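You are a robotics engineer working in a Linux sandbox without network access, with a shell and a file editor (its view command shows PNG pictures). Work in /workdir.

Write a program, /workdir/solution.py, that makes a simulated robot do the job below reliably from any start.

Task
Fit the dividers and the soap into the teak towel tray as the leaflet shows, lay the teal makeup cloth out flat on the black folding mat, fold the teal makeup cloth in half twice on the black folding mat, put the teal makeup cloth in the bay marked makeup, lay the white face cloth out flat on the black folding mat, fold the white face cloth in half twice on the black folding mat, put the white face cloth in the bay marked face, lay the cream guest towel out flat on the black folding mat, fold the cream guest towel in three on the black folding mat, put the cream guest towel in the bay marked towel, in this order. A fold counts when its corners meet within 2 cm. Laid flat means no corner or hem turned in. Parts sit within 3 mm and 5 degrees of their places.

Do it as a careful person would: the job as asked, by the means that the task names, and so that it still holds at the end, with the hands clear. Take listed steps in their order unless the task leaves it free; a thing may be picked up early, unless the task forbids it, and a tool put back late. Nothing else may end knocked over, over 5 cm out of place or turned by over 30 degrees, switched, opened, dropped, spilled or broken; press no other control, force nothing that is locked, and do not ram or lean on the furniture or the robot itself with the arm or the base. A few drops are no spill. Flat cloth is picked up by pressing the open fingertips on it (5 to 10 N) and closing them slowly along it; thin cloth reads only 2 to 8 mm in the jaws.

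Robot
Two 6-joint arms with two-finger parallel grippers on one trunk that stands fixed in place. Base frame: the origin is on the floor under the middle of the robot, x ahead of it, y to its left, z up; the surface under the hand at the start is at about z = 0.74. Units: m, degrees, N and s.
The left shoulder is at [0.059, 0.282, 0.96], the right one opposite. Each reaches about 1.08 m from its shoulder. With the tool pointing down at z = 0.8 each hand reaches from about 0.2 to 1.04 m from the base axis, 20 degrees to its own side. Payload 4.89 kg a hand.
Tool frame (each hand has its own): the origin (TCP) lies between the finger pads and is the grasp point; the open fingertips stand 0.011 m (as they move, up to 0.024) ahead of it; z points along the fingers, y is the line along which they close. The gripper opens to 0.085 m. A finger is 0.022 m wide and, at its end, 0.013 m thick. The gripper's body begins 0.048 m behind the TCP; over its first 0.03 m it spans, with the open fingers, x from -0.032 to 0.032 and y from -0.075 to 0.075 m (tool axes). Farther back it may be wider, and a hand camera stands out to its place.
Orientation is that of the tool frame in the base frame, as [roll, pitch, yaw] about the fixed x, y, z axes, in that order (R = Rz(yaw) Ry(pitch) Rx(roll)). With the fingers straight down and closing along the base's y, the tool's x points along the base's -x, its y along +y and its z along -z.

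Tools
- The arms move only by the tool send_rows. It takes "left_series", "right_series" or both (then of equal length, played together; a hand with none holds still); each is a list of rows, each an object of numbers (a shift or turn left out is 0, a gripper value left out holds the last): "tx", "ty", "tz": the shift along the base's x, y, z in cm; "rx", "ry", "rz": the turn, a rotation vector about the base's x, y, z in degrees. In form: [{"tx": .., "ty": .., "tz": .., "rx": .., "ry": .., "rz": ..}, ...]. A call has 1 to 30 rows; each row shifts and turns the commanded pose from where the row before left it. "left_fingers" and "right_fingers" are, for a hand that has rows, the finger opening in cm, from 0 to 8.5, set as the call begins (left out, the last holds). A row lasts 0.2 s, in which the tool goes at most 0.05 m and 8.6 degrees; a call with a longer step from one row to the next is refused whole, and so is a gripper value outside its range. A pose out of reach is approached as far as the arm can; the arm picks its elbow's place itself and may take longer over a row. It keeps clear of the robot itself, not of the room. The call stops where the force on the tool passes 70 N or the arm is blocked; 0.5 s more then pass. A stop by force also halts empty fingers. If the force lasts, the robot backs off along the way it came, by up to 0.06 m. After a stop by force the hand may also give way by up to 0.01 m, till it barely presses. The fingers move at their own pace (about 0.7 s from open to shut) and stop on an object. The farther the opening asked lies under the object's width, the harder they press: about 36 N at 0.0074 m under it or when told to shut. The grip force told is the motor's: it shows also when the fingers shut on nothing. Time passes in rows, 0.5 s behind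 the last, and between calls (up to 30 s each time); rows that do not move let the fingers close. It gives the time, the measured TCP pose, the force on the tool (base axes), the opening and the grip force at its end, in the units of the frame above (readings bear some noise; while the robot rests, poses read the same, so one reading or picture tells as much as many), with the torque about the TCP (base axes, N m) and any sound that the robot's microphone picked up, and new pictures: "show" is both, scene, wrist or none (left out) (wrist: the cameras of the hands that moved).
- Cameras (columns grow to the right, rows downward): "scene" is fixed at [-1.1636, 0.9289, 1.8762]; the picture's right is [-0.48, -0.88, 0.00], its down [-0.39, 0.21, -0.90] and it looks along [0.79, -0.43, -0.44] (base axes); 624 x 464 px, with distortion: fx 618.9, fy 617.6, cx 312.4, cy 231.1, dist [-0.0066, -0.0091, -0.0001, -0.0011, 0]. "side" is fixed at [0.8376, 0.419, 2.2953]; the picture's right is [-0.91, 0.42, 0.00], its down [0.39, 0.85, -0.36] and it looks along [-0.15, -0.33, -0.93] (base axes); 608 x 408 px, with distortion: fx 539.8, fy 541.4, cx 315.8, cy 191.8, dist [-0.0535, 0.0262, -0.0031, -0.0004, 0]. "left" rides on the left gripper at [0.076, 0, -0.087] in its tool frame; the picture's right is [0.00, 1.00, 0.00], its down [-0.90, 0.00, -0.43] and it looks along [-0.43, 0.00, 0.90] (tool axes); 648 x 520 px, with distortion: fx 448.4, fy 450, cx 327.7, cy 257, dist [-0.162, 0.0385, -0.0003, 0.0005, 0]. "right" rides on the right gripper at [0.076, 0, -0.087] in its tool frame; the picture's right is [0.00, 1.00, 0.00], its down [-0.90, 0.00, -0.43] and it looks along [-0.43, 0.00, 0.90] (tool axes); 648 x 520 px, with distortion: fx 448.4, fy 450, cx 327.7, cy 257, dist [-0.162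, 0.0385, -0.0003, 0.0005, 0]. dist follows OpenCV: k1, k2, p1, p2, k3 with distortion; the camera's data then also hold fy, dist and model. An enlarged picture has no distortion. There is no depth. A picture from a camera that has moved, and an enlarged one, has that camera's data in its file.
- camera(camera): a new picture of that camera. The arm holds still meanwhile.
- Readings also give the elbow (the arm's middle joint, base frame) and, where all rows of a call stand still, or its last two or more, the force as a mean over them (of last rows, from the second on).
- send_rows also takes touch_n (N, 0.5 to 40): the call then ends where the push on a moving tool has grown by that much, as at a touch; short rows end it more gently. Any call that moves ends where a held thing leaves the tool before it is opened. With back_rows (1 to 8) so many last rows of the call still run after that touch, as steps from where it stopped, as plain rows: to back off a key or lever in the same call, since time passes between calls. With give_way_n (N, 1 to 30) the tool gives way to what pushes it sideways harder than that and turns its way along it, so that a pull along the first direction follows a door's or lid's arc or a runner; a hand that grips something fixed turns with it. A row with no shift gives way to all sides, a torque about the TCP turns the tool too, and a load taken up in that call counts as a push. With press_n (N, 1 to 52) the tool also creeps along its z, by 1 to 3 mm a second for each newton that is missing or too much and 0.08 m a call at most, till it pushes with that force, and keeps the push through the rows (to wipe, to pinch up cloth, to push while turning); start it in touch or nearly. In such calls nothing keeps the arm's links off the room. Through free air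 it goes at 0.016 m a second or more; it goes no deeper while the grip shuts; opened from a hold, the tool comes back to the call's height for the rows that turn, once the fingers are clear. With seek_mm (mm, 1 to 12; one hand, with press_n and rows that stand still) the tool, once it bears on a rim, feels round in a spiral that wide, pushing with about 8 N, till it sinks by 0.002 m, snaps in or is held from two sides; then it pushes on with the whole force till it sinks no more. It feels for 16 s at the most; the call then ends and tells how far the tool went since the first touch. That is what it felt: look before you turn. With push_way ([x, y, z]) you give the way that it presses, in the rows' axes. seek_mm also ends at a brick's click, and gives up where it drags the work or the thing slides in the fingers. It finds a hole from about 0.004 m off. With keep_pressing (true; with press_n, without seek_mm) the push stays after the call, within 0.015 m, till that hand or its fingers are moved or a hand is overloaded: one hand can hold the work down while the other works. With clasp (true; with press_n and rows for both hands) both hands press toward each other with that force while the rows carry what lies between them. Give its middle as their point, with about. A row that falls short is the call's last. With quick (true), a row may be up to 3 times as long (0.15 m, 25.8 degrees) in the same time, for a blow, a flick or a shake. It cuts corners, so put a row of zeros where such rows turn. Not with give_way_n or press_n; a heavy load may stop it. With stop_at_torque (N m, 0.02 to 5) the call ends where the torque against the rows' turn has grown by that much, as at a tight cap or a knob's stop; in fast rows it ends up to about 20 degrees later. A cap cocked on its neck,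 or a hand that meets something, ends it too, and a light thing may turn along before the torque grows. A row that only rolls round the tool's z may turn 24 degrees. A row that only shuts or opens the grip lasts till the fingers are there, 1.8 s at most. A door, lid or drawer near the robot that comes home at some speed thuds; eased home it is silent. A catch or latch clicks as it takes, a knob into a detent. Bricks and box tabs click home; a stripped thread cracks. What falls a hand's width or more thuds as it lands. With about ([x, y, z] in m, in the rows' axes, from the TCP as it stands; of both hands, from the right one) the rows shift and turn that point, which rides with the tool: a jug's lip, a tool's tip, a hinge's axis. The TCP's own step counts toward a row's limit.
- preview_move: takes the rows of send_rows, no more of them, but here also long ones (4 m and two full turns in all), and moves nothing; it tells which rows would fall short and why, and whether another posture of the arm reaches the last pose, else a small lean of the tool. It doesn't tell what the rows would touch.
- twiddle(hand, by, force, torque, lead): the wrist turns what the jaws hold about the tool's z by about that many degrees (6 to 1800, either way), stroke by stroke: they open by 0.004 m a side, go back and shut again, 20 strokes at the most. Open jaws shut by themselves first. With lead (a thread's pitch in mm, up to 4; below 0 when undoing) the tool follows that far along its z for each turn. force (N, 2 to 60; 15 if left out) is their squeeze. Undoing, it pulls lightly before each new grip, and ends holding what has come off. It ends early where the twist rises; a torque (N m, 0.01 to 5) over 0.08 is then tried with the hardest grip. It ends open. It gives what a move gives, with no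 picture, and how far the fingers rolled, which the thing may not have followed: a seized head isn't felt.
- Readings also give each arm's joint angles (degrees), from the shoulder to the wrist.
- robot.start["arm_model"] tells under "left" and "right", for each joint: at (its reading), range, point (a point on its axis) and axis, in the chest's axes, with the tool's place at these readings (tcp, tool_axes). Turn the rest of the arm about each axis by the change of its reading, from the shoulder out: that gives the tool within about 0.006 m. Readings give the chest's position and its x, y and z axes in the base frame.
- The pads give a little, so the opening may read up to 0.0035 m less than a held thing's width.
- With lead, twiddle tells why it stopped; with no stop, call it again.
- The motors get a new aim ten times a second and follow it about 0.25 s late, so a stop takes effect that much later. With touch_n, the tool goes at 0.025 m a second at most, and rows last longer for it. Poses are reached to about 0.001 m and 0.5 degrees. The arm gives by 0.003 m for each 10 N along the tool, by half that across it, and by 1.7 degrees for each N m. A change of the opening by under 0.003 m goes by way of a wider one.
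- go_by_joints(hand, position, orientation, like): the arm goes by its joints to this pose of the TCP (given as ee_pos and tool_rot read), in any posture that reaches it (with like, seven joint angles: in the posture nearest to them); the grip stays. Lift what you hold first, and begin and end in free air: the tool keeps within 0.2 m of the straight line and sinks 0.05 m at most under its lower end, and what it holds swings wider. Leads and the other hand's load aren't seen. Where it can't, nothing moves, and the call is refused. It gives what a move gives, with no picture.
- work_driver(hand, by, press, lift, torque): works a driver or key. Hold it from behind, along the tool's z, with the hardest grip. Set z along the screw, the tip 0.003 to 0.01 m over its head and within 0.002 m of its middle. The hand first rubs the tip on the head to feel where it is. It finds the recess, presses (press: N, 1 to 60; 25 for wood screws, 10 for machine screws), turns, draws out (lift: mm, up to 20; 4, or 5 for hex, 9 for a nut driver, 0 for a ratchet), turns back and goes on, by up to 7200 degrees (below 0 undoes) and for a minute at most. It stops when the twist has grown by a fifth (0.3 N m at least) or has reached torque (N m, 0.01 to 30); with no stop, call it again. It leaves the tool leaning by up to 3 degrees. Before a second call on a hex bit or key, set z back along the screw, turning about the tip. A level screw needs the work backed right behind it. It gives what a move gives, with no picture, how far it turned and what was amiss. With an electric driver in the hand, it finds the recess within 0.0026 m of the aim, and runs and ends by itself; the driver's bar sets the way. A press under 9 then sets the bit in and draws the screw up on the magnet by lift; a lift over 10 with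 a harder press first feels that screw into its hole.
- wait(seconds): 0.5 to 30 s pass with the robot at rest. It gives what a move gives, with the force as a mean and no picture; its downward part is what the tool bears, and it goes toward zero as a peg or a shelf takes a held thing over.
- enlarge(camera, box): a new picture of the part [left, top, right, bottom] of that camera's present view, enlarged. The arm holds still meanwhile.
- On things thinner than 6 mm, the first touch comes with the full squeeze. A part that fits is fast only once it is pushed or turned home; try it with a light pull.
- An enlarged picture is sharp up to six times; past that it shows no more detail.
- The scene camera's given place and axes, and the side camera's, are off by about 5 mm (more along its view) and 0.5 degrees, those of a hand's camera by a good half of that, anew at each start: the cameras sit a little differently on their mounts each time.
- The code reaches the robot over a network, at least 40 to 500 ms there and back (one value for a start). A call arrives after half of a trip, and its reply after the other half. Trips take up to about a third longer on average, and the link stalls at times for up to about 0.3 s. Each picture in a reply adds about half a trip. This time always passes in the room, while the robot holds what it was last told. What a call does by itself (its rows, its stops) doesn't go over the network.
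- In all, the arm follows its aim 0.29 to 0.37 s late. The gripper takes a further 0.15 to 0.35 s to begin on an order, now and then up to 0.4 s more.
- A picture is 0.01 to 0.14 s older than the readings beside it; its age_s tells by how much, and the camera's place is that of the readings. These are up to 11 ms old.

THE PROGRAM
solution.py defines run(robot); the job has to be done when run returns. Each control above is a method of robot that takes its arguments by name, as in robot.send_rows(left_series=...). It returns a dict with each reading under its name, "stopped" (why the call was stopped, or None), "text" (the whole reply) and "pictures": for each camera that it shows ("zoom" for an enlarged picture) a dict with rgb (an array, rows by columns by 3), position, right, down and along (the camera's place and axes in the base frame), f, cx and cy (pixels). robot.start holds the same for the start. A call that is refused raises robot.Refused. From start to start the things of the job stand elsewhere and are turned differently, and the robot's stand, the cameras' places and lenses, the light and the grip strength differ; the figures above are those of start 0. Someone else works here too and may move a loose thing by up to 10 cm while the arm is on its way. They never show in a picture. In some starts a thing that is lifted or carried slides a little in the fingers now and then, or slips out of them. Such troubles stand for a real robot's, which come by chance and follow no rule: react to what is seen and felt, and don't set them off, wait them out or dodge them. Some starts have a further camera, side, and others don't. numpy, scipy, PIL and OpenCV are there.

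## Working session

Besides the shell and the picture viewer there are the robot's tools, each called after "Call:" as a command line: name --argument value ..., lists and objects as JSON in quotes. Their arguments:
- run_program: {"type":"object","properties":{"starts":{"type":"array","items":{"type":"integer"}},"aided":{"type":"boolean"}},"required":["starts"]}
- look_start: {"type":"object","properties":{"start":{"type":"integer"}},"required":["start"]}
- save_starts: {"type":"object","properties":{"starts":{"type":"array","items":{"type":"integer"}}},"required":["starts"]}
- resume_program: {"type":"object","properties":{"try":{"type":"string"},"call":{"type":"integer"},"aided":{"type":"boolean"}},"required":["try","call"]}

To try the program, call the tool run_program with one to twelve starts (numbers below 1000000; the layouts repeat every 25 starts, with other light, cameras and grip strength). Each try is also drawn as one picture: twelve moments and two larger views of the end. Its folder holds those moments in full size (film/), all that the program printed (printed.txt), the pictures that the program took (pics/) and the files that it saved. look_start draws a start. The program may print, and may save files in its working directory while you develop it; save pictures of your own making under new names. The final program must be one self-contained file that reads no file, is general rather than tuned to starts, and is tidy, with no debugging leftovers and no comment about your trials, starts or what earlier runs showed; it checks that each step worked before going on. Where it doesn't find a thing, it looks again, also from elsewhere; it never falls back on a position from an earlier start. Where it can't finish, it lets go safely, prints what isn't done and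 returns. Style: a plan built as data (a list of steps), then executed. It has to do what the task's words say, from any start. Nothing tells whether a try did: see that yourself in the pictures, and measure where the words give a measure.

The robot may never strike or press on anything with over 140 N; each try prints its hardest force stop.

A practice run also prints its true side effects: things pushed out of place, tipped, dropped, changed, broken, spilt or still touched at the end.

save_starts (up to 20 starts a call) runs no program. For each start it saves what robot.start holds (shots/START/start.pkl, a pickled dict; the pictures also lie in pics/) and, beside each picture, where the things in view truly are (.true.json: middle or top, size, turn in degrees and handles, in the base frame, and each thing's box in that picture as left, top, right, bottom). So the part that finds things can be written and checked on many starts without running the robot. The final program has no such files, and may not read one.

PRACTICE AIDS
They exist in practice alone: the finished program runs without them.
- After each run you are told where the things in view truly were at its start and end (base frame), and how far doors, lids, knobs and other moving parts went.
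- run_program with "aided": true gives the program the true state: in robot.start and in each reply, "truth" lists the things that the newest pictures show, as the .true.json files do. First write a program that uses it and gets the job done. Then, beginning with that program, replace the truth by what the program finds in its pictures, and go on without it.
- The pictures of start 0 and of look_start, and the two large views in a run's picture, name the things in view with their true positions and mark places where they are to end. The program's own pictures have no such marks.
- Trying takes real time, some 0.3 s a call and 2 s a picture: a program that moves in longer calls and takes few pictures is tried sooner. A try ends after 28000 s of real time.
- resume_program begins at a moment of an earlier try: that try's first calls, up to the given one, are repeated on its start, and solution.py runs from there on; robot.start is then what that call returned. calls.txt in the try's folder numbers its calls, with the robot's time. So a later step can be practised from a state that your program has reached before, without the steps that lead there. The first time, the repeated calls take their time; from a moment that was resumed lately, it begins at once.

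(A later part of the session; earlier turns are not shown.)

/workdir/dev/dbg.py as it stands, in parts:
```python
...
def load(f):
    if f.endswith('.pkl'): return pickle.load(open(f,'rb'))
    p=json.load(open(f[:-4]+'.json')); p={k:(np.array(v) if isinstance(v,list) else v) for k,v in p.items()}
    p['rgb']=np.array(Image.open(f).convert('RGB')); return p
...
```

Call:
run_program --starts '[50,51,52,53,54,55,56,57,58,59,60,61]' --aided true

```text
start 50: the program ran to its end; ended at 583 s after 279 calls; force stops 0; side effects: none; picture: runs/028_start50/film.png
truly, at the start (base frame, m): long divider middle [0.901, -0.446, 0.767], turned -89.0 degrees; short divider middle [0.868, -0.424, 0.767], turned -89.0 degrees; green bath soap middle [0.828, -0.15, 0.755], turned 159.0 degrees; teal makeup cloth middle [0.508, 0.282, 0.755]; black folding mat top [0.595, -0.07, 0.743], turned -90.0 degrees; bay marked makeup top [0.729, -0.374, 0.746], turned -90.0 degrees; white face cloth middle [0.751, 0.317, 0.758]; bay marked face top [0.547, -0.374, 0.746], turned -90.0 degrees; cream guest towel middle [0.825, 0.059, 0.76]; bay marked towel top [0.669, -0.532, 0.746], turned -90.0 degrees; teak towel tray middle [0.638, -0.45, 0.766], turned -90.0 degrees
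truly, at the end (base frame, m): long divider middle [0.901, -0.446, 0.767], turned -89.0 degrees; short divider middle [0.868, -0.424, 0.767], turned -89.0 degrees; green bath soap middle [0.828, -0.15, 0.755], turned 159.0 degrees; teal makeup cloth middle [0.727, -0.376, 0.755]; black folding mat top [0.595, -0.07, 0.743], turned -90.0 degrees; bay marked makeup top [0.734, -0.374, 0.746], turned -90.0 degrees; white face cloth middle [0.553, -0.377, 0.755]; bay marked face top [0.552, -0.373, 0.746], turned -90.0 degrees; cream guest towel middle [0.825, 0.058, 0.759]; bay marked towel top [0.673, -0.532, 0.746], turned -90.0 degrees; teak towel tray middle [0.642, -0.45, 0.766], turned -90.0 degrees; slotted beech block middle [0.885, -0.366, 0.75], turned -89.0 degrees; slotted beech block middle [0.887, -0.481, 0.75], turned -89.0 degrees

start 51: the program ran to its end; ended at 520 s after 245 calls; force stops 0; side effects: none; picture: runs/028_start51/film.png
truly, at the start (base frame, m): long divider middle [0.947, -0.036, 0.767], turned -84.0 degrees; short divider middle [0.912, -0.017, 0.767], turned -84.0 degrees; green bath soap middle [0.877, 0.241, 0.755], turned 9.0 degrees; teal makeup cloth middle [0.594, 0.628, 0.759]; black folding mat top [0.645, 0.28, 0.743], turned -90.0 degrees; bay marked makeup top [0.779, -0.024, 0.746], turned -90.0 degrees; white face cloth middle [0.841, 0.695, 0.757]; bay marked face top [0.597, -0.024, 0.746], turned -90.0 degrees; cream guest towel middle [0.88, 0.415, 0.762]; bay marked towel top [0.719, -0.182, 0.746], turned -90.0 degrees
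truly, at the end (base frame, m): long divider middle [0.947, -0.036, 0.767], turned -84.0 degrees; short divider middle [0.912, -0.017, 0.767], turned -84.0 degrees; green bath soap middle [0.877, 0.241, 0.755], turned 9.0 degrees; teal makeup cloth middle [0.782, -0.028, 0.758]; black folding mat top [0.645, 0.28, 0.743], turned -90.0 degrees; bay marked makeup top [0.779, -0.024, 0.746], turned -90.0 degrees; white face cloth middle [0.669, 0.278, 0.751]; bay marked face top [0.597, -0.024, 0.746], turned -90.0 degrees; cream guest towel middle [0.88, 0.415, 0.762]; bay marked towel top [0.719, -0.182, 0.746], turned -90.0 degrees; slotted beech block middle [0.924, 0.042, 0.75], turned -84.0 degrees; teak towel tray middle [0.688, -0.1, 0.766], turned -90.0 degrees; slotted beech block middle [0.935, -0.072, 0.75], turned -84.0 degrees
Stopping: the job has taken too long

start 52: the program ran to its end; ended at 527 s after 235 calls; force stops 0; side effects: none; picture: runs/028_start52/film.png
truly, at the start (base frame, m): long divider middle [0.968, -0.569, 0.767], turned -79.0 degrees; short divider middle [0.932, -0.554, 0.767], turned -79.0 degrees; green bath soap middle [0.867, -0.261, 0.755], turned -63.0 degrees; teal makeup cloth middle [0.553, 0.125, 0.761]; black folding mat top [0.645, -0.22, 0.743], turned -90.0 degrees; bay marked makeup top [0.779, -0.524, 0.746], turned -90.0 degrees; white face cloth middle [0.806, 0.23, 0.758]; bay marked face top [0.597, -0.524, 0.746], turned -90.0 degrees; cream guest towel middle [0.932, -0.119, 0.759]; bay marked towel top [0.719, -0.682, 0.746], turned -90.0 degrees; teak towel tray middle [0.688, -0.6, 0.766], turned -90.0 degrees
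truly, at the end (base frame, m): long divider middle [0.968, -0.569, 0.767], turned -79.0 degrees; short divider middle [0.932, -0.554, 0.767], turned -79.0 degrees; green bath soap middle [0.867, -0.261, 0.755], turned -63.0 degrees; teal makeup cloth middle [0.777, -0.528, 0.753]; black folding mat top [0.645, -0.22, 0.743], turned -90.0 degrees; bay marked makeup top [0.779, -0.524, 0.746], turned -90.0 degrees; white face cloth middle [0.701, -0.18, 0.756]; bay marked face top [0.597, -0.524, 0.746], turned -90.0 degrees; cream guest towel middle [0.932, -0.119, 0.759]; bay marked towel top [0.719, -0.682, 0.746], turned -90.0 degrees; teak towel tray middle [0.688, -0.6, 0.766], turned -90.0 degrees
Stopping: the job has taken too long

start 53: the program ran to its end; ended at 515 s after 222 calls; force stops 0; side effects: none; picture: runs/028_start53/film.png
truly, at the start (base frame, m): long divider middle [0.898, -0.253, 0.767], turned -85.0 degrees; short divider middle [0.864, -0.234, 0.767], turned -85.0 degrees; green bath soap middle [0.834, -0.032, 0.755], turned 99.0 degrees; teal makeup cloth middle [0.535, 0.361, 0.762]; black folding mat top [0.595, 0.03, 0.743], turned -90.0 degrees; bay marked makeup top [0.729, -0.274, 0.746], turned -90.0 degrees; white face cloth middle [0.764, 0.385, 0.759]; bay marked face top [0.547, -0.274, 0.746], turned -90.0 degrees; cream guest towel middle [0.896, 0.097, 0.763]; bay marked towel top [0.669, -0.432, 0.746], turned -90.0 degrees; teak towel tray middle [0.638, -0.35, 0.766], turned -90.0 degrees; slotted beech block middle [0.877, -0.175, 0.75], turned -85.0 degrees; slotted beech block middle [0.886, -0.29, 0.75], turned -85.0 degrees
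truly, at the end (base frame, m): long divider middle [0.898, -0.253, 0.767], turned -85.0 degrees; short divider middle [0.864, -0.234, 0.767], turned -85.0 degrees; green bath soap middle [0.834, -0.032, 0.755], turned 99.0 degrees; teal makeup cloth middle [0.736, -0.273, 0.754]; black folding mat top [0.595, 0.03, 0.743], turned -90.0 degrees; bay marked makeup top [0.734, -0.274, 0.746], turned -90.0 degrees; white face cloth middle [0.588, 0.028, 0.745]; bay marked face top [0.552, -0.274, 0.746], turned -90.0 degrees; cream guest towel middle [0.896, 0.097, 0.763]; bay marked towel top [0.673, -0.432, 0.746], turned -90.0 degrees; slotted beech block middle [0.877, -0.175, 0.75], turned -85.0 degrees; slotted beech block middle [0.886, -0.29, 0.75], turned -85.0 degrees; teak towel tray middle [0.642, -0.35, 0.766], turned -90.0 degrees
Stopping: the job has taken too long

start 54: the program ran to its end; ended at 533 s after 232 calls; force stops 0; side effects: none; picture: runs/028_start54/film.png
truly, at the start (base frame, m): long divider middle [0.959, -0.332, 0.767], turned -95.0 degrees; short divider middle [0.928, -0.307, 0.767], turned -95.0 degrees; green bath soap middle [0.916, -0.094, 0.755], turned -21.0 degrees; teal makeup cloth middle [0.65, 0.279, 0.76]; black folding mat top [0.645, -0.07, 0.743], turned -90.0 degrees; bay marked makeup top [0.779, -0.374, 0.746], turned -90.0 degrees; white face cloth middle [0.827, 0.335, 0.757]; bay marked face top [0.597, -0.374, 0.746], turned -90.0 degrees; cream guest towel middle [0.924, 0.012, 0.763]; bay marked towel top [0.719, -0.532, 0.746], turned -90.0 degrees; teak towel tray middle [0.688, -0.45, 0.766], turned -90.0 degrees; slotted beech block middle [0.941, -0.366, 0.75],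 turned -95.0 degrees; slotted beech block middle [0.951, -0.251, 0.75], turned -95.0 degrees
truly, at the end (base frame, m): long divider middle [0.959, -0.332, 0.767], turned -95.0 degrees; short divider middle [0.928, -0.307, 0.767], turned -95.0 degrees; green bath soap middle [0.916, -0.094, 0.755], turned -21.0 degrees; teal makeup cloth middle [0.778, -0.375, 0.754]; black folding mat top [0.645, -0.07, 0.743], turned -90.0 degrees; bay marked makeup top [0.779, -0.374, 0.746], turned -90.0 degrees; white face cloth middle [0.643, -0.036, 0.746]; bay marked face top [0.597, -0.374, 0.746], turned -90.0 degrees; cream guest towel middle [0.924, 0.012, 0.763]; bay marked towel top [0.719, -0.532, 0.746], turned -90.0 degrees
Stopping: the job has taken too long

start 55: the program ran to its end; ended at 501 s after 236 calls; force stops 0; side effects: none; picture: runs/028_start55/film.png
truly, at the start (base frame, m): long divider middle [0.942, -0.426, 0.767], turned -87.0 degrees; short divider middle [0.908, -0.405, 0.767], turned -87.0 degrees; green bath soap middle [0.941, -0.179, 0.755], turned -55.0 degrees; teal makeup cloth middle [0.57, 0.258, 0.759]; black folding mat top [0.645, -0.07, 0.743], turned -90.0 degrees; bay marked makeup top [0.779, -0.374, 0.746], turned -90.0 degrees; white face cloth middle [0.771, 0.346, 0.758]; bay marked face top [0.597, -0.374, 0.746], turned -90.0 degrees; cream guest towel middle [0.962, 0.061, 0.762]; bay marked towel top [0.719, -0.532, 0.746], turned -90.0 degrees; teak towel tray middle [0.688, -0.45, 0.766], turned -90.0 degrees
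truly, at the end (base frame, m): long divider middle [0.942, -0.426, 0.767], turned -87.0 degrees; short divider middle [0.908, -0.405, 0.767], turned -87.0 degrees; green bath soap middle [0.941, -0.179, 0.755], turned -55.0 degrees; teal makeup cloth middle [0.782, -0.37, 0.756]; black folding mat top [0.645, -0.07, 0.743], turned -90.0 degrees; bay marked makeup top [0.779, -0.374, 0.746], turned -90.0 degrees; white face cloth middle [0.635, -0.027, 0.745]; bay marked face top [0.597, -0.374, 0.746], turned -90.0 degrees; cream guest towel middle [0.962, 0.061, 0.762]; bay marked towel top [0.719, -0.532, 0.746], turned -90.0 degrees; slotted beech block middle [0.922, -0.347, 0.75], turned -87.0 degrees; teak towel tray middle [0.688, -0.45, 0.766], turned -90.0 degrees; slotted beech block middle [0.929, -0.462, 0.75], turned -87.0 degrees
Stopping: the job has taken too long

start 56: the program ran to its end; ended at 590 s after 284 calls; force stops 0; side effects: none; picture: runs/028_start56/film.png
truly, at the start (base frame, m): long divider middle [0.944, -0.377, 0.767], turned -94.0 degrees; short divider middle [0.913, -0.352, 0.767], turned -94.0 degrees; green bath soap middle [0.877, -0.075, 0.755], turned -100.0 degrees; teal makeup cloth middle [0.617, 0.408, 0.761]; black folding mat top [0.645, 0.03, 0.743], turned -90.0 degrees; bay marked makeup top [0.779, -0.274, 0.746], turned -90.0 degrees; white face cloth middle [0.805, 0.369, 0.759]; bay marked face top [0.597, -0.274, 0.746], turned -90.0 degrees; cream guest towel middle [0.955, 0.13, 0.76]; bay marked towel top [0.719, -0.432, 0.746], turned -90.0 degrees; teak towel tray middle [0.688, -0.35, 0.766], turned -90.0 degrees
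truly, at the end (base frame, m): long divider middle [0.944, -0.377, 0.767], turned -94.0 degrees; short divider middle [0.913, -0.352, 0.767], turned -94.0 degrees; green bath soap middle [0.877, -0.075, 0.755], turned -100.0 degrees; teal makeup cloth middle [0.774, -0.271, 0.752]; black folding mat top [0.645, 0.03, 0.743], turned -90.0 degrees; bay marked makeup top [0.803, -0.274, 0.746], turned -91.0 degrees; white face cloth middle [0.626, -0.266, 0.751]; bay marked face top [0.621, -0.269, 0.746], turned -91.0 degrees; cream guest towel middle [0.955, 0.13, 0.76]; bay marked towel top [0.739, -0.43, 0.746], turned -91.0 degrees; teak towel tray middle [0.71, -0.348, 0.766], turned -91.0 degrees; slotted beech block middle [0.935, -0.296, 0.75], turned -94.0 degrees; slotted beech block middle [0.927, -0.41, 0.75], turned -94.0 degrees

start 57: the program ran to its end; ended at 618 s after 283 calls; force stops 0; side effects: none; picture: runs/028_start57/film.png
truly, at the start (base frame, m): long divider middle [0.872, -0.356, 0.767], turned -84.0 degrees; short divider middle [0.837, -0.337, 0.767], turned -84.0 degrees; green bath soap middle [0.826, -0.032, 0.755], turned 64.0 degrees; teal makeup cloth middle [0.482, 0.301, 0.762]; black folding mat top [0.545, -0.02, 0.743], turned -90.0 degrees; bay marked makeup top [0.679, -0.324, 0.746], turned -90.0 degrees; white face cloth middle [0.743, 0.357, 0.757]; bay marked face top [0.497, -0.324, 0.746], turned -90.0 degrees; cream guest towel middle [0.834, 0.099, 0.758]; bay marked towel top [0.619, -0.482, 0.746], turned -90.0 degrees; teak towel tray middle [0.588, -0.4, 0.766], turned -90.0 degrees; slotted beech block middle [0.849, -0.278, 0.75], turned -84.0 degrees; slotted beech block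 middle [0.861, -0.392, 0.75], turned -84.0 degrees
truly, at the end (base frame, m): long divider middle [0.872, -0.356, 0.767], turned -84.0 degrees; short divider middle [0.837, -0.337, 0.767], turned -84.0 degrees; green bath soap middle [0.826, -0.032, 0.755], turned 64.0 degrees; teal makeup cloth middle [0.682, -0.323, 0.755]; black folding mat top [0.545, -0.02, 0.743], turned -90.0 degrees; bay marked makeup top [0.679, -0.324, 0.746], turned -90.0 degrees; white face cloth middle [0.499, -0.327, 0.752]; bay marked face top [0.497, -0.324, 0.746], turned -90.0 degrees; cream guest towel middle [0.834, 0.099, 0.758]; bay marked towel top [0.619, -0.482, 0.746], turned -90.0 degrees; teak towel tray middle [0.588, -0.4, 0.766], turned -90.0 degrees; slotted beech block middle [0.849, -0.278, 0.75], turned -84.0 degrees; slotted beech block middle [0.861, -0.392, 0.75], turned -84.0 degrees

start 58: the program ran to its end; ended at 550 s after 247 calls; force stops 0; side effects: none; picture: runs/028_start58/film.png
truly, at the start (base frame, m): long divider middle [0.9, -0.46, 0.767], turned -95.0 degrees; short divider middle [0.869, -0.435, 0.767], turned -95.0 degrees; green bath soap middle [0.809, -0.155, 0.755], turned -113.0 degrees; teal makeup cloth middle [0.607, 0.222, 0.759]; black folding mat top [0.595, -0.07, 0.743], turned -90.0 degrees; bay marked makeup top [0.729, -0.374, 0.746], turned -90.0 degrees; white face cloth middle [0.788, 0.325, 0.758]; bay marked face top [0.547, -0.374, 0.746], turned -90.0 degrees; cream guest towel middle [0.853, 0.076, 0.761]; bay marked towel top [0.669, -0.532, 0.746], turned -90.0 degrees; teak towel tray middle [0.638, -0.45, 0.766], turned -90.0 degrees
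truly, at the end (base frame, m): long divider middle [0.9, -0.46, 0.767], turned -95.0 degrees; short divider middle [0.869, -0.435, 0.767], turned -95.0 degrees; green bath soap middle [0.809, -0.155, 0.755], turned -113.0 degrees; teal makeup cloth middle [0.718, -0.379, 0.756]; black folding mat top [0.595, -0.07, 0.743], turned -90.0 degrees; bay marked makeup top [0.729, -0.374, 0.746], turned -90.0 degrees; white face cloth middle [0.788, 0.325, 0.758]; cream guest towel middle [0.853, 0.076, 0.761]; bay marked towel top [0.669, -0.532, 0.746], turned -90.0 degrees; slotted beech block middle [0.892, -0.379, 0.75], turned -95.0 degrees; teak towel tray middle [0.638, -0.45, 0.766], turned -90.0 degrees; slotted beech block middle [0.882, -0.494, 0.75], turned -95.0 degrees; leaflet middle [1.053, -0.426, 0.873], turned -93.0 degrees
Stopping: the job has taken too long

start 59: the program ran to its end; ended at 514 s after 218 calls; force stops 0; side effects: none; picture: runs/028_start59/film.png
truly, at the start (base frame, m): long divider middle [0.945, -0.203, 0.767], turned -88.0 degrees; short divider middle [0.911, -0.181, 0.767], turned -88.0 degrees; green bath soap middle [0.923, 0.038, 0.755], turned 105.0 degrees; teal makeup cloth middle [0.593, 0.381, 0.763]; black folding mat top [0.645, 0.08, 0.743], turned -90.0 degrees; bay marked makeup top [0.779, -0.224, 0.746], turned -90.0 degrees; white face cloth middle [0.789, 0.493, 0.757]; bay marked face top [0.597, -0.224, 0.746], turned -90.0 degrees; cream guest towel middle [0.902, 0.222, 0.757]; bay marked towel top [0.719, -0.382, 0.746], turned -90.0 degrees
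truly, at the end (base frame, m): long divider middle [0.945, -0.203, 0.767], turned -88.0 degrees; short divider middle [0.911, -0.181, 0.767], turned -88.0 degrees; green bath soap middle [0.923, 0.038, 0.755], turned 105.0 degrees; teal makeup cloth middle [0.781, -0.225, 0.753]; black folding mat top [0.645, 0.08, 0.743], turned -90.0 degrees; bay marked makeup top [0.783, -0.224, 0.746], turned -90.0 degrees; white face cloth middle [0.644, 0.06, 0.747]; bay marked face top [0.601, -0.223, 0.746], turned -90.0 degrees; cream guest towel middle [0.902, 0.222, 0.757]; bay marked towel top [0.723, -0.382, 0.746], turned -90.0 degrees; slotted beech block middle [0.927, -0.123, 0.75], turned -88.0 degrees; teak towel tray middle [0.692, -0.3, 0.766], turned -90.0 degrees
Stopping: the job has taken too long

start 60: the program ran to its end; ended at 501 s after 209 calls; force stops 0; side effects: none; picture: runs/028_start60/film.png
truly, at the start (base frame, m): long divider middle [0.966, -0.299, 0.767], turned -92.0 degrees; short divider middle [0.933, -0.275, 0.767], turned -92.0 degrees; green bath soap middle [0.89, -0.102, 0.755], turned -3.0 degrees; teal makeup cloth middle [0.594, 0.327, 0.765]; black folding mat top [0.645, -0.02, 0.743], turned -90.0 degrees; bay marked makeup top [0.779, -0.324, 0.746], turned -90.0 degrees; white face cloth middle [0.815, 0.369, 0.755]; bay marked face top [0.597, -0.324, 0.746], turned -90.0 degrees; cream guest towel middle [0.945, 0.051, 0.763]; bay marked towel top [0.719, -0.482, 0.746], turned -90.0 degrees; teak towel tray middle [0.688, -0.4, 0.766], turned -90.0 degrees
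truly, at the end (base frame, m): long divider middle [0.966, -0.299, 0.767], turned -92.0 degrees; short divider middle [0.933, -0.275, 0.767], turned -92.0 degrees; green bath soap middle [0.89, -0.102, 0.755], turned -3.0 degrees; teal makeup cloth middle [0.775, -0.317, 0.758]; black folding mat top [0.645, -0.02, 0.743], turned -90.0 degrees; bay marked makeup top [0.779, -0.324, 0.746], turned -90.0 degrees; white face cloth middle [0.613, -0.024, 0.751]; bay marked face top [0.597, -0.324, 0.746], turned -90.0 degrees; cream guest towel middle [0.945, 0.051, 0.763]; bay marked towel top [0.719, -0.482, 0.746], turned -90.0 degrees; teak towel tray middle [0.688, -0.4, 0.766], turned -90.0 degrees
Stopping: the job has taken too long

start 61: the program ran to its end; ended at 505 s after 243 calls; force stops 0; side effects: none; picture: runs/028_start61/film.png
truly, at the start (base frame, m): long divider middle [0.793, -0.446, 0.767], turned -96.0 degrees; short divider middle [0.762, -0.42, 0.767], turned -96.0 degrees; green bath soap middle [0.728, -0.086, 0.755], turned 26.0 degrees; teal makeup cloth middle [0.46, 0.266, 0.76]; black folding mat top [0.495, -0.07, 0.743], turned -90.0 degrees; bay marked makeup top [0.629, -0.374, 0.746], turned -90.0 degrees; white face cloth middle [0.692, 0.322, 0.757]; bay marked face top [0.447, -0.374, 0.746], turned -90.0 degrees; cream guest towel middle [0.764, 0.028, 0.759]; bay marked towel top [0.569, -0.532, 0.746], turned -90.0 degrees; teak towel tray middle [0.538, -0.45, 0.766], turned -90.0 degrees; slotted beech block middle [0.786, -0.365, 0.75], turned -96.0 degrees; slotted beech block middle [0.774, -0.479, 0.75], turned -96.0 degrees
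truly, at the end (base frame, m): long divider middle [0.793, -0.446, 0.767], turned -96.0 degrees; short divider middle [0.762, -0.42, 0.767], turned -96.0 degrees; green bath soap middle [0.728, -0.086, 0.755], turned 26.0 degrees; teal makeup cloth middle [0.617, -0.375, 0.757]; black folding mat top [0.495, -0.07, 0.743], turned -90.0 degrees; bay marked makeup top [0.629, -0.374, 0.746], turned -90.0 degrees; white face cloth middle [0.447, -0.373, 0.754]; bay marked face top [0.447, -0.374, 0.746], turned -90.0 degrees; cream guest towel middle [0.764, 0.028, 0.759]; bay marked towel top [0.569, -0.532, 0.746], turned -90.0 degrees; teak towel tray middle [0.538, -0.45, 0.766], turned -90.0 degrees; slotted beech block middle [0.786, -0.365, 0.75], turned -96.0 degrees; slotted beech block middle [0.774, -0.479, 0.75], turned -96.0 degrees
```

```bash
cd /tmp/j; cat k1.py; sed -i "s/var\['FOLD_HEIGHT'\]/(int(var['ROUND'])+int(var['PRESSED']))/g" k1.py; python k1.py 028 2>&1 | tail -60
```

```text
import sys,os,re,glob,pickle; sys.path.insert(0,'/workdir/dev')
import core,dbg,numpy as np,cv2
from PIL import Image
RUN=sys.argv[1]; S=[]
for d in sorted(glob.glob(f'/workdir/runs/{RUN}_start*')):
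    pm=dbg.picmap(d); n=0; cur=None; cl=None
    for l in open(d+'/log.txt'):
        if l[0].isdigit(): n=int(l.split()[0])
        if l.startswith('# CLOTH'): cl=core.TEAL if 'teal' in l else core.WHITE
        if l.startswith('# VAR'): v=eval(l[6:]); cur=dict(d=d,var=v,pics=[],cl=cl.name,w=None,txt=[]); S.append(cur)
        if cur is None: continue
        if l.startswith('# pinched 0.052'): cur['w']=re.search(r"', ([\d.]+),",l)[1]
        if l.startswith('# OVER'):
            x=[round(float(t)) for t in re.findall(r'-?\d+\.\d*(?:e[+-]\d+)?',l)]; cur['pics'].append((l.split()[2],pm[n],x))
        if l.startswith('# BAY '): cur['pics'].append(('bay',pm[n],[round(float(t)) for t in re.findall(r'-?\d+\.\d*',l)]))
        if l.startswith('# EXC'): print(d,'EXC')
S=[s for s in S if s['pics']]; S.sort(key=lambda s:tuple(s['var'].values()))
for k,s in enumerate(S):
    cl=core.TEAL if 'teal' in s['cl'] else core.WHITE; row=[]
    for tag,f,x in s['pics']:
        v=core.View(dbg.load(f)); sight=v.axes.T@np.array([0,-0.2,1]); t=(v.place+sight*(0.75-v.place[2])/sight[2])[:2]
        c=core.Chart(v,t,(0.13,0.13),0.75); b=c.blobs(cl.colour(c),0.004)
        mid=b[0].middle if b and (tag in('bay','fold2')) else mid
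        im=dbg.chart_rgb(core.Chart(v,mid,(0.088,0.082),0.75,0.00085))[::-1,::-1]; im=np.clip((im-40.)*(1.35 if cl is core.WHITE else 1.5)+30,0,255).astype(np.uint8).copy()
        cv2.putText(im,(f"{k} {1000*s['var']['FOLD_HEIGHT']:.0f}/{s['var']['SWEEP_TILT']} " if tag=='fold2' else tag+' ')+(f'{x[2]} {x[3]}' if tag!='bay' else ''),(2,13),0,0.5,(255,0,0),2); row.append(im[:206,:192])
    s['row']=row
    print(k,s['d'][-2:],s['cl'][:4],s['w'],*[f'{t[:2]}{x[2:8] if t!="bay" else x[:4]}'.replace(' ','') for t,f,x in s['pics']])
pickle.dump(S,open(f'S{RUN}.pkl','wb'))
z=S[0]['row'][0]*0; rows=[np.hstack(s['row']+[z]*(5-len(s['row']))) for s in S]
if len(rows)%2: rows.append(rows[0]*0)
Image.fromarray(np.vstack([np.hstack(rows[i:i+2]) for i in range(0,len(rows),2)])).save('/workdir/v/a.png')
Traceback (most recent call last):
  File "/tmp/j/k1.py", line 25, in <module>
    cv2.putText(im,(f"{k} {1000*s['var']['FOLD_HEIGHT']:.0f}/{s['var']['SWEEP_TILT']} " if tag=='fold2' else tag+' ')+(f'{x[2]} {x[3]}' if tag!='bay' else ''),(2,13),0,0.5,(255,0,0),2); row.append(im[:206,:192])
                                ~~~~~~~~^^^^^^^^^^^^^^^
KeyError: 'FOLD_HEIGHT'
```

```bash
cd /tmp/j; python - <<'E'
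s=open('k1.py').read()
s=s.replace("""{1000*s['var']['FOLD_HEIGHT']:.0f}/{s['var']['SWEEP_TILT']} """,""" {'ABC'[s['var']['ROUND']+s['var']['PRESSED']]} """)
open('k1.py','w').write(s)
E
python k1.py 028 2>&1 | tail -60; grep -h "BAYFAIL\|^# P " /workdir/runs/028_start*/log.txt | grep -v "lay the\|fold the\|survey\|tray$" | cut -c1-140 | head -40
```

```text
0 50 whit 0.0039 fo[27,32,131,129,142,124] sw[28,33,132,129,138,124] sw[29,33,136,127,138,124] sl[23,11,124,126,140,125] ba[119,117,118,120]
1 51 teal 0.0113 fo[20,25,131,123,134,129] sw[21,23,129,126,134,127] sw[19,25,129,125,134,126] sl[3,12,125,128,129,125] ba[123,144,112,114]
2 54 teal 0.0027 fo[7,-11,125,127,131,125] sw[7,-12,126,126,131,125] sw[8,-10,125,126,130,125] sl[19,1,127,126,128,126] ba[118,149,119,110]
3 56 whit 0.0035 fo[30,27,133,124,131,126] sw[29,26,136,124,131,125] sw[27,28,136,125,129,126] sl[16,16,138,127,123,125] ba[138,125,122,113]
4 57 teal 0.0035 fo[18,4,128,124,136,129] sw[48,29,146,132,131,143] sw[60,35,146,127,131,142] sl[36,-2,135,136,145,128] ba[116,112,134,122]
5 60 teal 0.0113 fo[4,-17,122,123,130,126] sw[5,-14,121,124,130,127] sw[13,-17,115,127,132,125] sl[18,-9,124,130,130,124] ba[99,124,121,125]
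6 52 teal 0.0031 fo[24,29,135,127,131,128] sw[24,26,134,127,132,127] sw[25,27,134,128,133,127] sl[13,14,125,129,134,125] ba[117,127,131,121]
7 55 teal 0.0043 fo[7,4,127,121,130,127] sw[8,4,127,122,139,127] sw[21,10,126,123,137,127] sl[9,5,130,123,134,127] ba[105,122,116,119]
8 57 whit 0.0065 fo[27,18,130,126,137,125] sw[26,18,130,129,138,125] sw[26,20,129,128,136,124] sl[16,7,125,129,130,124] ba[123,121,134,116]
9 58 teal 0.003 fo[41,23,124,118,130,126] sw[40,21,123,118,132,127] sw[43,25,125,118,131,128] sl[27,15,125,121,129,125] ba[102,150,125,104]
10 61 teal 0.0082 fo[13,9,123,123,125,128] sw[12,6,124,124,127,127] sw[16,9,126,125,127,127] ba[112,129,126,119]
11 50 teal 0.0035 fo[29,3,118,125,145,130] sw[31,-2,124,126,149,130] sw[31,4,131,130,143,126] sl[18,-13,126,129,149,127] ba[108,119,143,120]
12 53 teal 0.0031 fo[5,22,146,127,129,128] sw[6,21,145,129,129,127] sw[13,26,142,127,128,127] sl[3,8,137,129,127,126] ba[127,122,115,117]
13 56 teal 0.0033 fo[6,12,136,128,130,126] sw[1,13,137,127,131,128] sw[3,13,136,128,131,127] ba[135,122,118,121]
14 59 teal 0.0027 fo[33,29,139,127,130,124] sw[31,28,144,127,127,125] sw[31,27,142,125,132,125] sl[12,12,141,129,124,124] ba[115,125,117,120]
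15 61 whit 0.0036 fo[23,31,136,123,132,130] sw[23,29,135,124,133,127] sw[24,28,136,127,135,124] sl[21,1,128,133,142,122] ba[122,117,134,118]
# P 28 s, done: find the mat and calibrate the hand cameras
# BAYFAIL it has not stayed neatly folded (sides 108, 119, 143, 120 mm, layers 0 mm apart)
# P 295 s, done: put the teal makeup cloth in its bay
# P 583 s, done: put the white face cloth in its bay (sides 119, 117, 118, 120 mm, layers 5 mm apart)
# P 24 s, done: find the mat and calibrate the hand cameras
# BAYFAIL it has not stayed neatly folded (sides 123, 144, 112, 114 mm, layers 0 mm apart)
# P 419 s, done: put the teal makeup cloth in its bay
# P Stopping: the job has taken too long
# P 26 s, done: find the mat and calibrate the hand cameras
# P 368 s, done: put the teal makeup cloth in its bay (sides 117, 127, 131, 121 mm, layers 0 mm apart)
# P    stopped in row 16 (right hand): the held thing left the tool; the commanded pose is now the measured one
# P Stopping: the job has taken too long
# P 26 s, done: find the mat and calibrate the hand cameras
# P 327 s, done: put the teal makeup cloth in its bay (sides 127, 122, 115, 117 mm, layers 0 mm apart)
# P Stopping: the job has taken too long
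# P 30 s, done: find the mat and calibrate the hand cameras
# BAYFAIL it has not stayed neatly folded (sides 118, 149, 119, 110 mm, layers 0 mm apart)
# P 368 s, done: put the teal makeup cloth in its bay
# P Stopping: the job has taken too long
# P 28 s, done: find the mat and calibrate the hand cameras
# P 356 s, done: put the teal makeup cloth in its bay (sides 105, 122, 116, 119 mm, layers 0 mm apart)
# P Stopping: the job has taken too long
# P 17 s, failed: find the mat and calibrate the hand cameras: the mat is not in sight
# P 44 s, done: find the mat and calibrate the hand cameras
# P    stopped in row 14 (right hand): the held thing left the tool; the commanded pose is now the measured one
# P 362 s, done: put the teal makeup cloth in its bay (sides 135, 122, 118, 121 mm, layers 2 mm apart)
# P 590 s, done: put the white face cloth in its bay (sides 138, 125, 122, 113 mm, layers 0 mm apart)
# P 21 s, done: find the mat and calibrate the hand cameras
# P 319 s, done: put the teal makeup cloth in its bay (sides 116, 112, 134, 122 mm, layers 0 mm apart)
# P 618 s, done: put the white face cloth in its bay (sides 123, 121, 134, 116 mm, layers 0 mm apart)
# P 29 s, done: find the mat and calibrate the hand cameras
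# BAYFAIL it has not stayed neatly folded (sides 102, 150, 125, 104 mm, layers 0 mm apart)
# P 547 s, done: put the teal makeup cloth in its bay
# P Stopping: the job has taken too long
# P 24 s, done: find the mat and calibrate the hand cameras
# P 374 s, done: put the teal makeup cloth in its bay (sides 115, 125, 117, 120 mm, layers 0 mm apart)
# P Stopping: the job has taken too long
# P 28 s, done: find the mat and calibrate the hand cameras
# P 335 s, done: put the teal makeup cloth in its bay (sides 99, 124, 121, 125 mm, layers 0 mm apart)
# P Stopping: the job has taken too long
```

View /workdir/v/a.png

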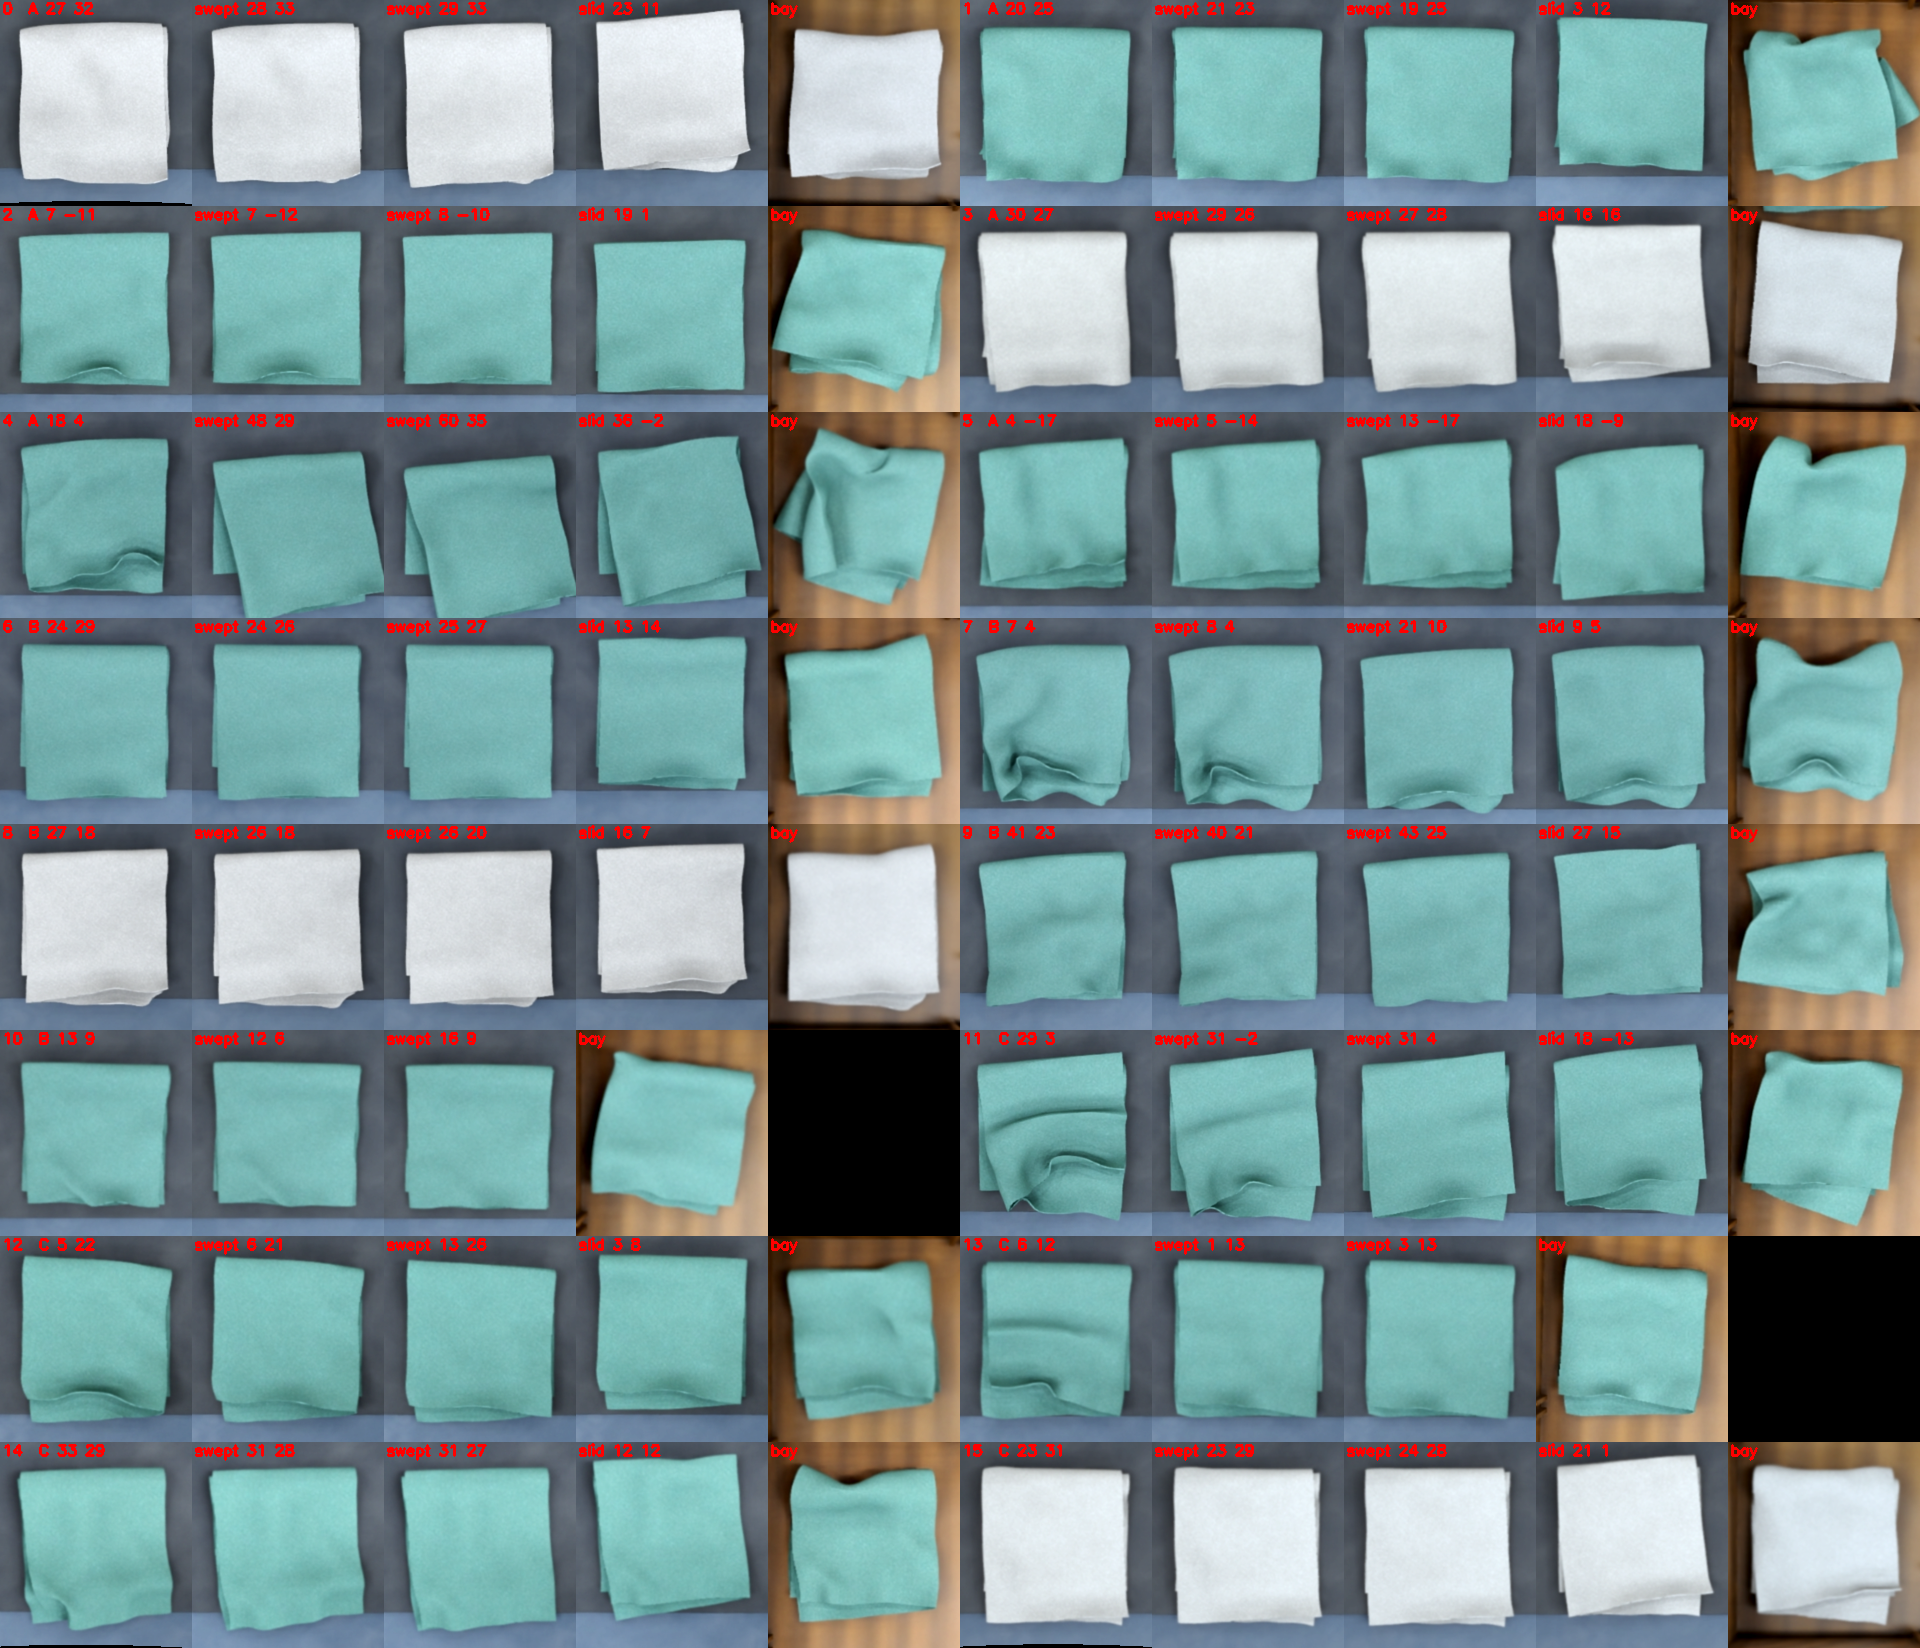

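```bash
cd /workdir; grep -n "VAR=" dev/driver027.txt | cut -c1-400; grep -n "FOLD_AIM" dev/*.txt | cut -c1-160 | head; python - <<'E'
import pickle
for s in pickle.load(open('/tmp/j/S027.pkl','rb')):
    print(s['var'].get('FOLD_HEIGHT'),s['var'].get('FOLD_AIM'),s['cl'][:4],[(t[:2],x[2],x[3]) for t,f,x in s['pics'] if t!='bay'])
E
cat dev/p6_plan.py; grep -n "TIME_LIMIT\|TRIES" dev/p1_motion.py; grep -n "def check_limits" -A10 dev/p1_motion.py
```

```text
3:VAR=[dict(FOLD_HEIGHT=0.0115,FOLD_STROKE=0.07,SWEEP_TILT=1.0,SWEEP_PRESS=4),
dev/driver025.txt:4:VAR=[dict(FOLD_AIM=0.0,FOLD_HEIGHT=0.007,FOLD_STROKE=0.065,FOLD_TILT=0,SMOOTH=0.0085),
dev/driver025.txt:5:     dict(FOLD_AIM=0.0,FOLD_HEIGHT=0.0073,FOLD_STROKE=0.1,FOLD_TILT=0,SMOOTH=0.0075),
dev/driver025.txt:6:     dict(FOLD_AIM=0.0,FOLD_HEIGHT=0.0087,FOLD_STROKE=0.1,FOLD_TILT=0,SMOOTH=0.0075),
dev/driver025.txt:7:     dict(FOLD_AIM=0.008,FOLD_HEIGHT=0.0078,FOLD_STROKE=0.105,FOLD_TILT=6,SMOOTH=0.0085)]
0.0115 None whit [('fo', -38, -11), ('sw', -27, -8), ('sw', -21, -4), ('sl', 2, 5)]
0.0115 None teal [('fo', -7, 2), ('sw', -5, 8), ('sw', 9, 15)]
0.0115 None whit [('fo', 0, -5), ('sw', 0, -6), ('sw', 0, 0)]
0.0115 None teal [('fo', 1, -2), ('sw', 1, 4), ('sw', 28, 32), ('sl', 8, 8)]
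0.0115 None whit [('fo', -1, -1), ('sw', 4, 3), ('sw', 13, 21), ('sl', 4, 1)]
0.0115 None teal [('fo', 7, 7), ('sw', 9, 10), ('sw', 37, 16), ('sl', 13, -2)]
0.0115 None teal [('fo', -7, -12), ('sw', -7, -9), ('sw', -7, -9), ('sl', -2, -8)]
0.0115 None teal [('fo', -1, -2), ('sw', -2, -4), ('sw', -3, -3)]
0.0115 None whit [('fo', -7, 2), ('sw', -7, 1), ('sw', -7, 1)]
0.0115 None teal [('fo', 122, 87), ('sw', 119, 91), ('sw', 148, 121)]
0.0115 None whit [('fo', 0, -1), ('sw', 0, -1), ('sw', 1, 0)]
0.013 None teal [('fo', -7, -1), ('sw', -7, -1), ('sw', -5, -1)]
0.013 None teal [('fo', 57, 57), ('sw', 50, 55), ('sw', 72, 71)]
0.013 None teal [('fo', -1, -14), ('sw', 27, -2), ('sw', 26, -2), ('sl', 6, -15)]
0.0155 None whit [('fo', -5, -19), ('sw', -5, -17), ('sw', 7, -7)]
0.0155 None teal [('fo', -8, -16), ('sw', -5, -14), ('sw', -3, -8)]
0.0155 None whit [('fo', -2, 5), ('sw', 0, 9), ('sw', 59, 66), ('sl', 20, 1)]
0.0155 None teal [('fo', -16, -9), ('sw', -14, -10), ('sw', -4, -7)]
0.0155 None teal [('fo', 28, 12), ('sw', 28, 14), ('sw', 30, 23), ('sl', 8, -9)]


# ---------------------------------------------------------------- the plan

TRIES = 10

# A step's action takes its things and returns what it measured of the result.
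Step = namedtuple("Step", "what action things", defaults=[()])


def make_plan(eyes, trays, cloths):
    twice = [("in half", cloths.fold_in_half), ("in half again", cloths.fold_again)]
    in_three = [("in three", cloths.fold_in_three)]
    plan = [Step("find the mat and calibrate the hand cameras", eyes.calibrate)]
    plan += [Step(f"fit the {part.name}", trays.fit, (part,)) for part in (LONG, SHORT, SOAP)]
    for cloth, folds in ((TEAL, twice), (WHITE, twice), (CREAM, in_three)):
        plan += [Step(f"lay the {cloth.name} out flat", cloths.lay_flat, (cloth,)),
                 *(Step(f"fold the {cloth.name} {how}", fold, (cloth,)) for how, fold in folds),
                 Step(f"put the {cloth.name} in its bay", cloths.stow, (cloth,))]
    return plan + [Step("take the hands clear", eyes.park)]


def execute(plan, arms, recover):
    """Does the steps in their order and returns those that are left undone."""
    index, failures = 0, Counter()
    while index < len(plan) and max(failures.values(), default=0) < TRIES:
        step = plan[index]
        try:
            arms.check_limits()
            result = step.action(*step.things)
            print(f"{arms.reading['time_s']:.0f} s, done: {step.what}" + (f" ({result})" if result else ""))
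            index += 1
        except Hopeless as reason:
            print(f"Stopping: {reason}")
            break
        except (Trouble, ValueError, IndexError) as trouble:
            print(f"{arms.reading['time_s']:.0f} s, failed: {step.what}: {trouble}")
            snap("failed", trouble)
            failures[index] += 1
            recover()
            if isinstance(trouble, Undone):
                index = [s.things for s in plan].index(step.things)
    return plan[index:]


def run(robot):
    arms = Arms(robot)
    eyes = Eyes(arms)
    trays = TrayWork(arms, eyes)
    cloths = ClothWork(arms, eyes, trays)
    snap("begin", arms, eyes, trays, cloths)
    left = execute(make_plan(eyes, trays, cloths), arms, cloths.recover)
    if left:
        cloths.recover()
        print("Not done: " + "; ".join(step.what for step in left))
25:TIME_LIMIT = 2200                            # s
240:        if self.reading["time_s"] > TIME_LIMIT:
239:    def check_limits(self):
240-        if self.reading["time_s"] > TIME_LIMIT:
241-            raise Hopeless("the job has taken too long")
242-        if self.force_stops >= 3:
243-            raise Hopeless("the arms keep being held fast")
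244-
245-    def width(self, hand):
246-        return self.reading[hand + "_grip_width"]
247-
248-    def grip(self, hand):
249-        return self.reading[hand + "_grasp_force"]
```

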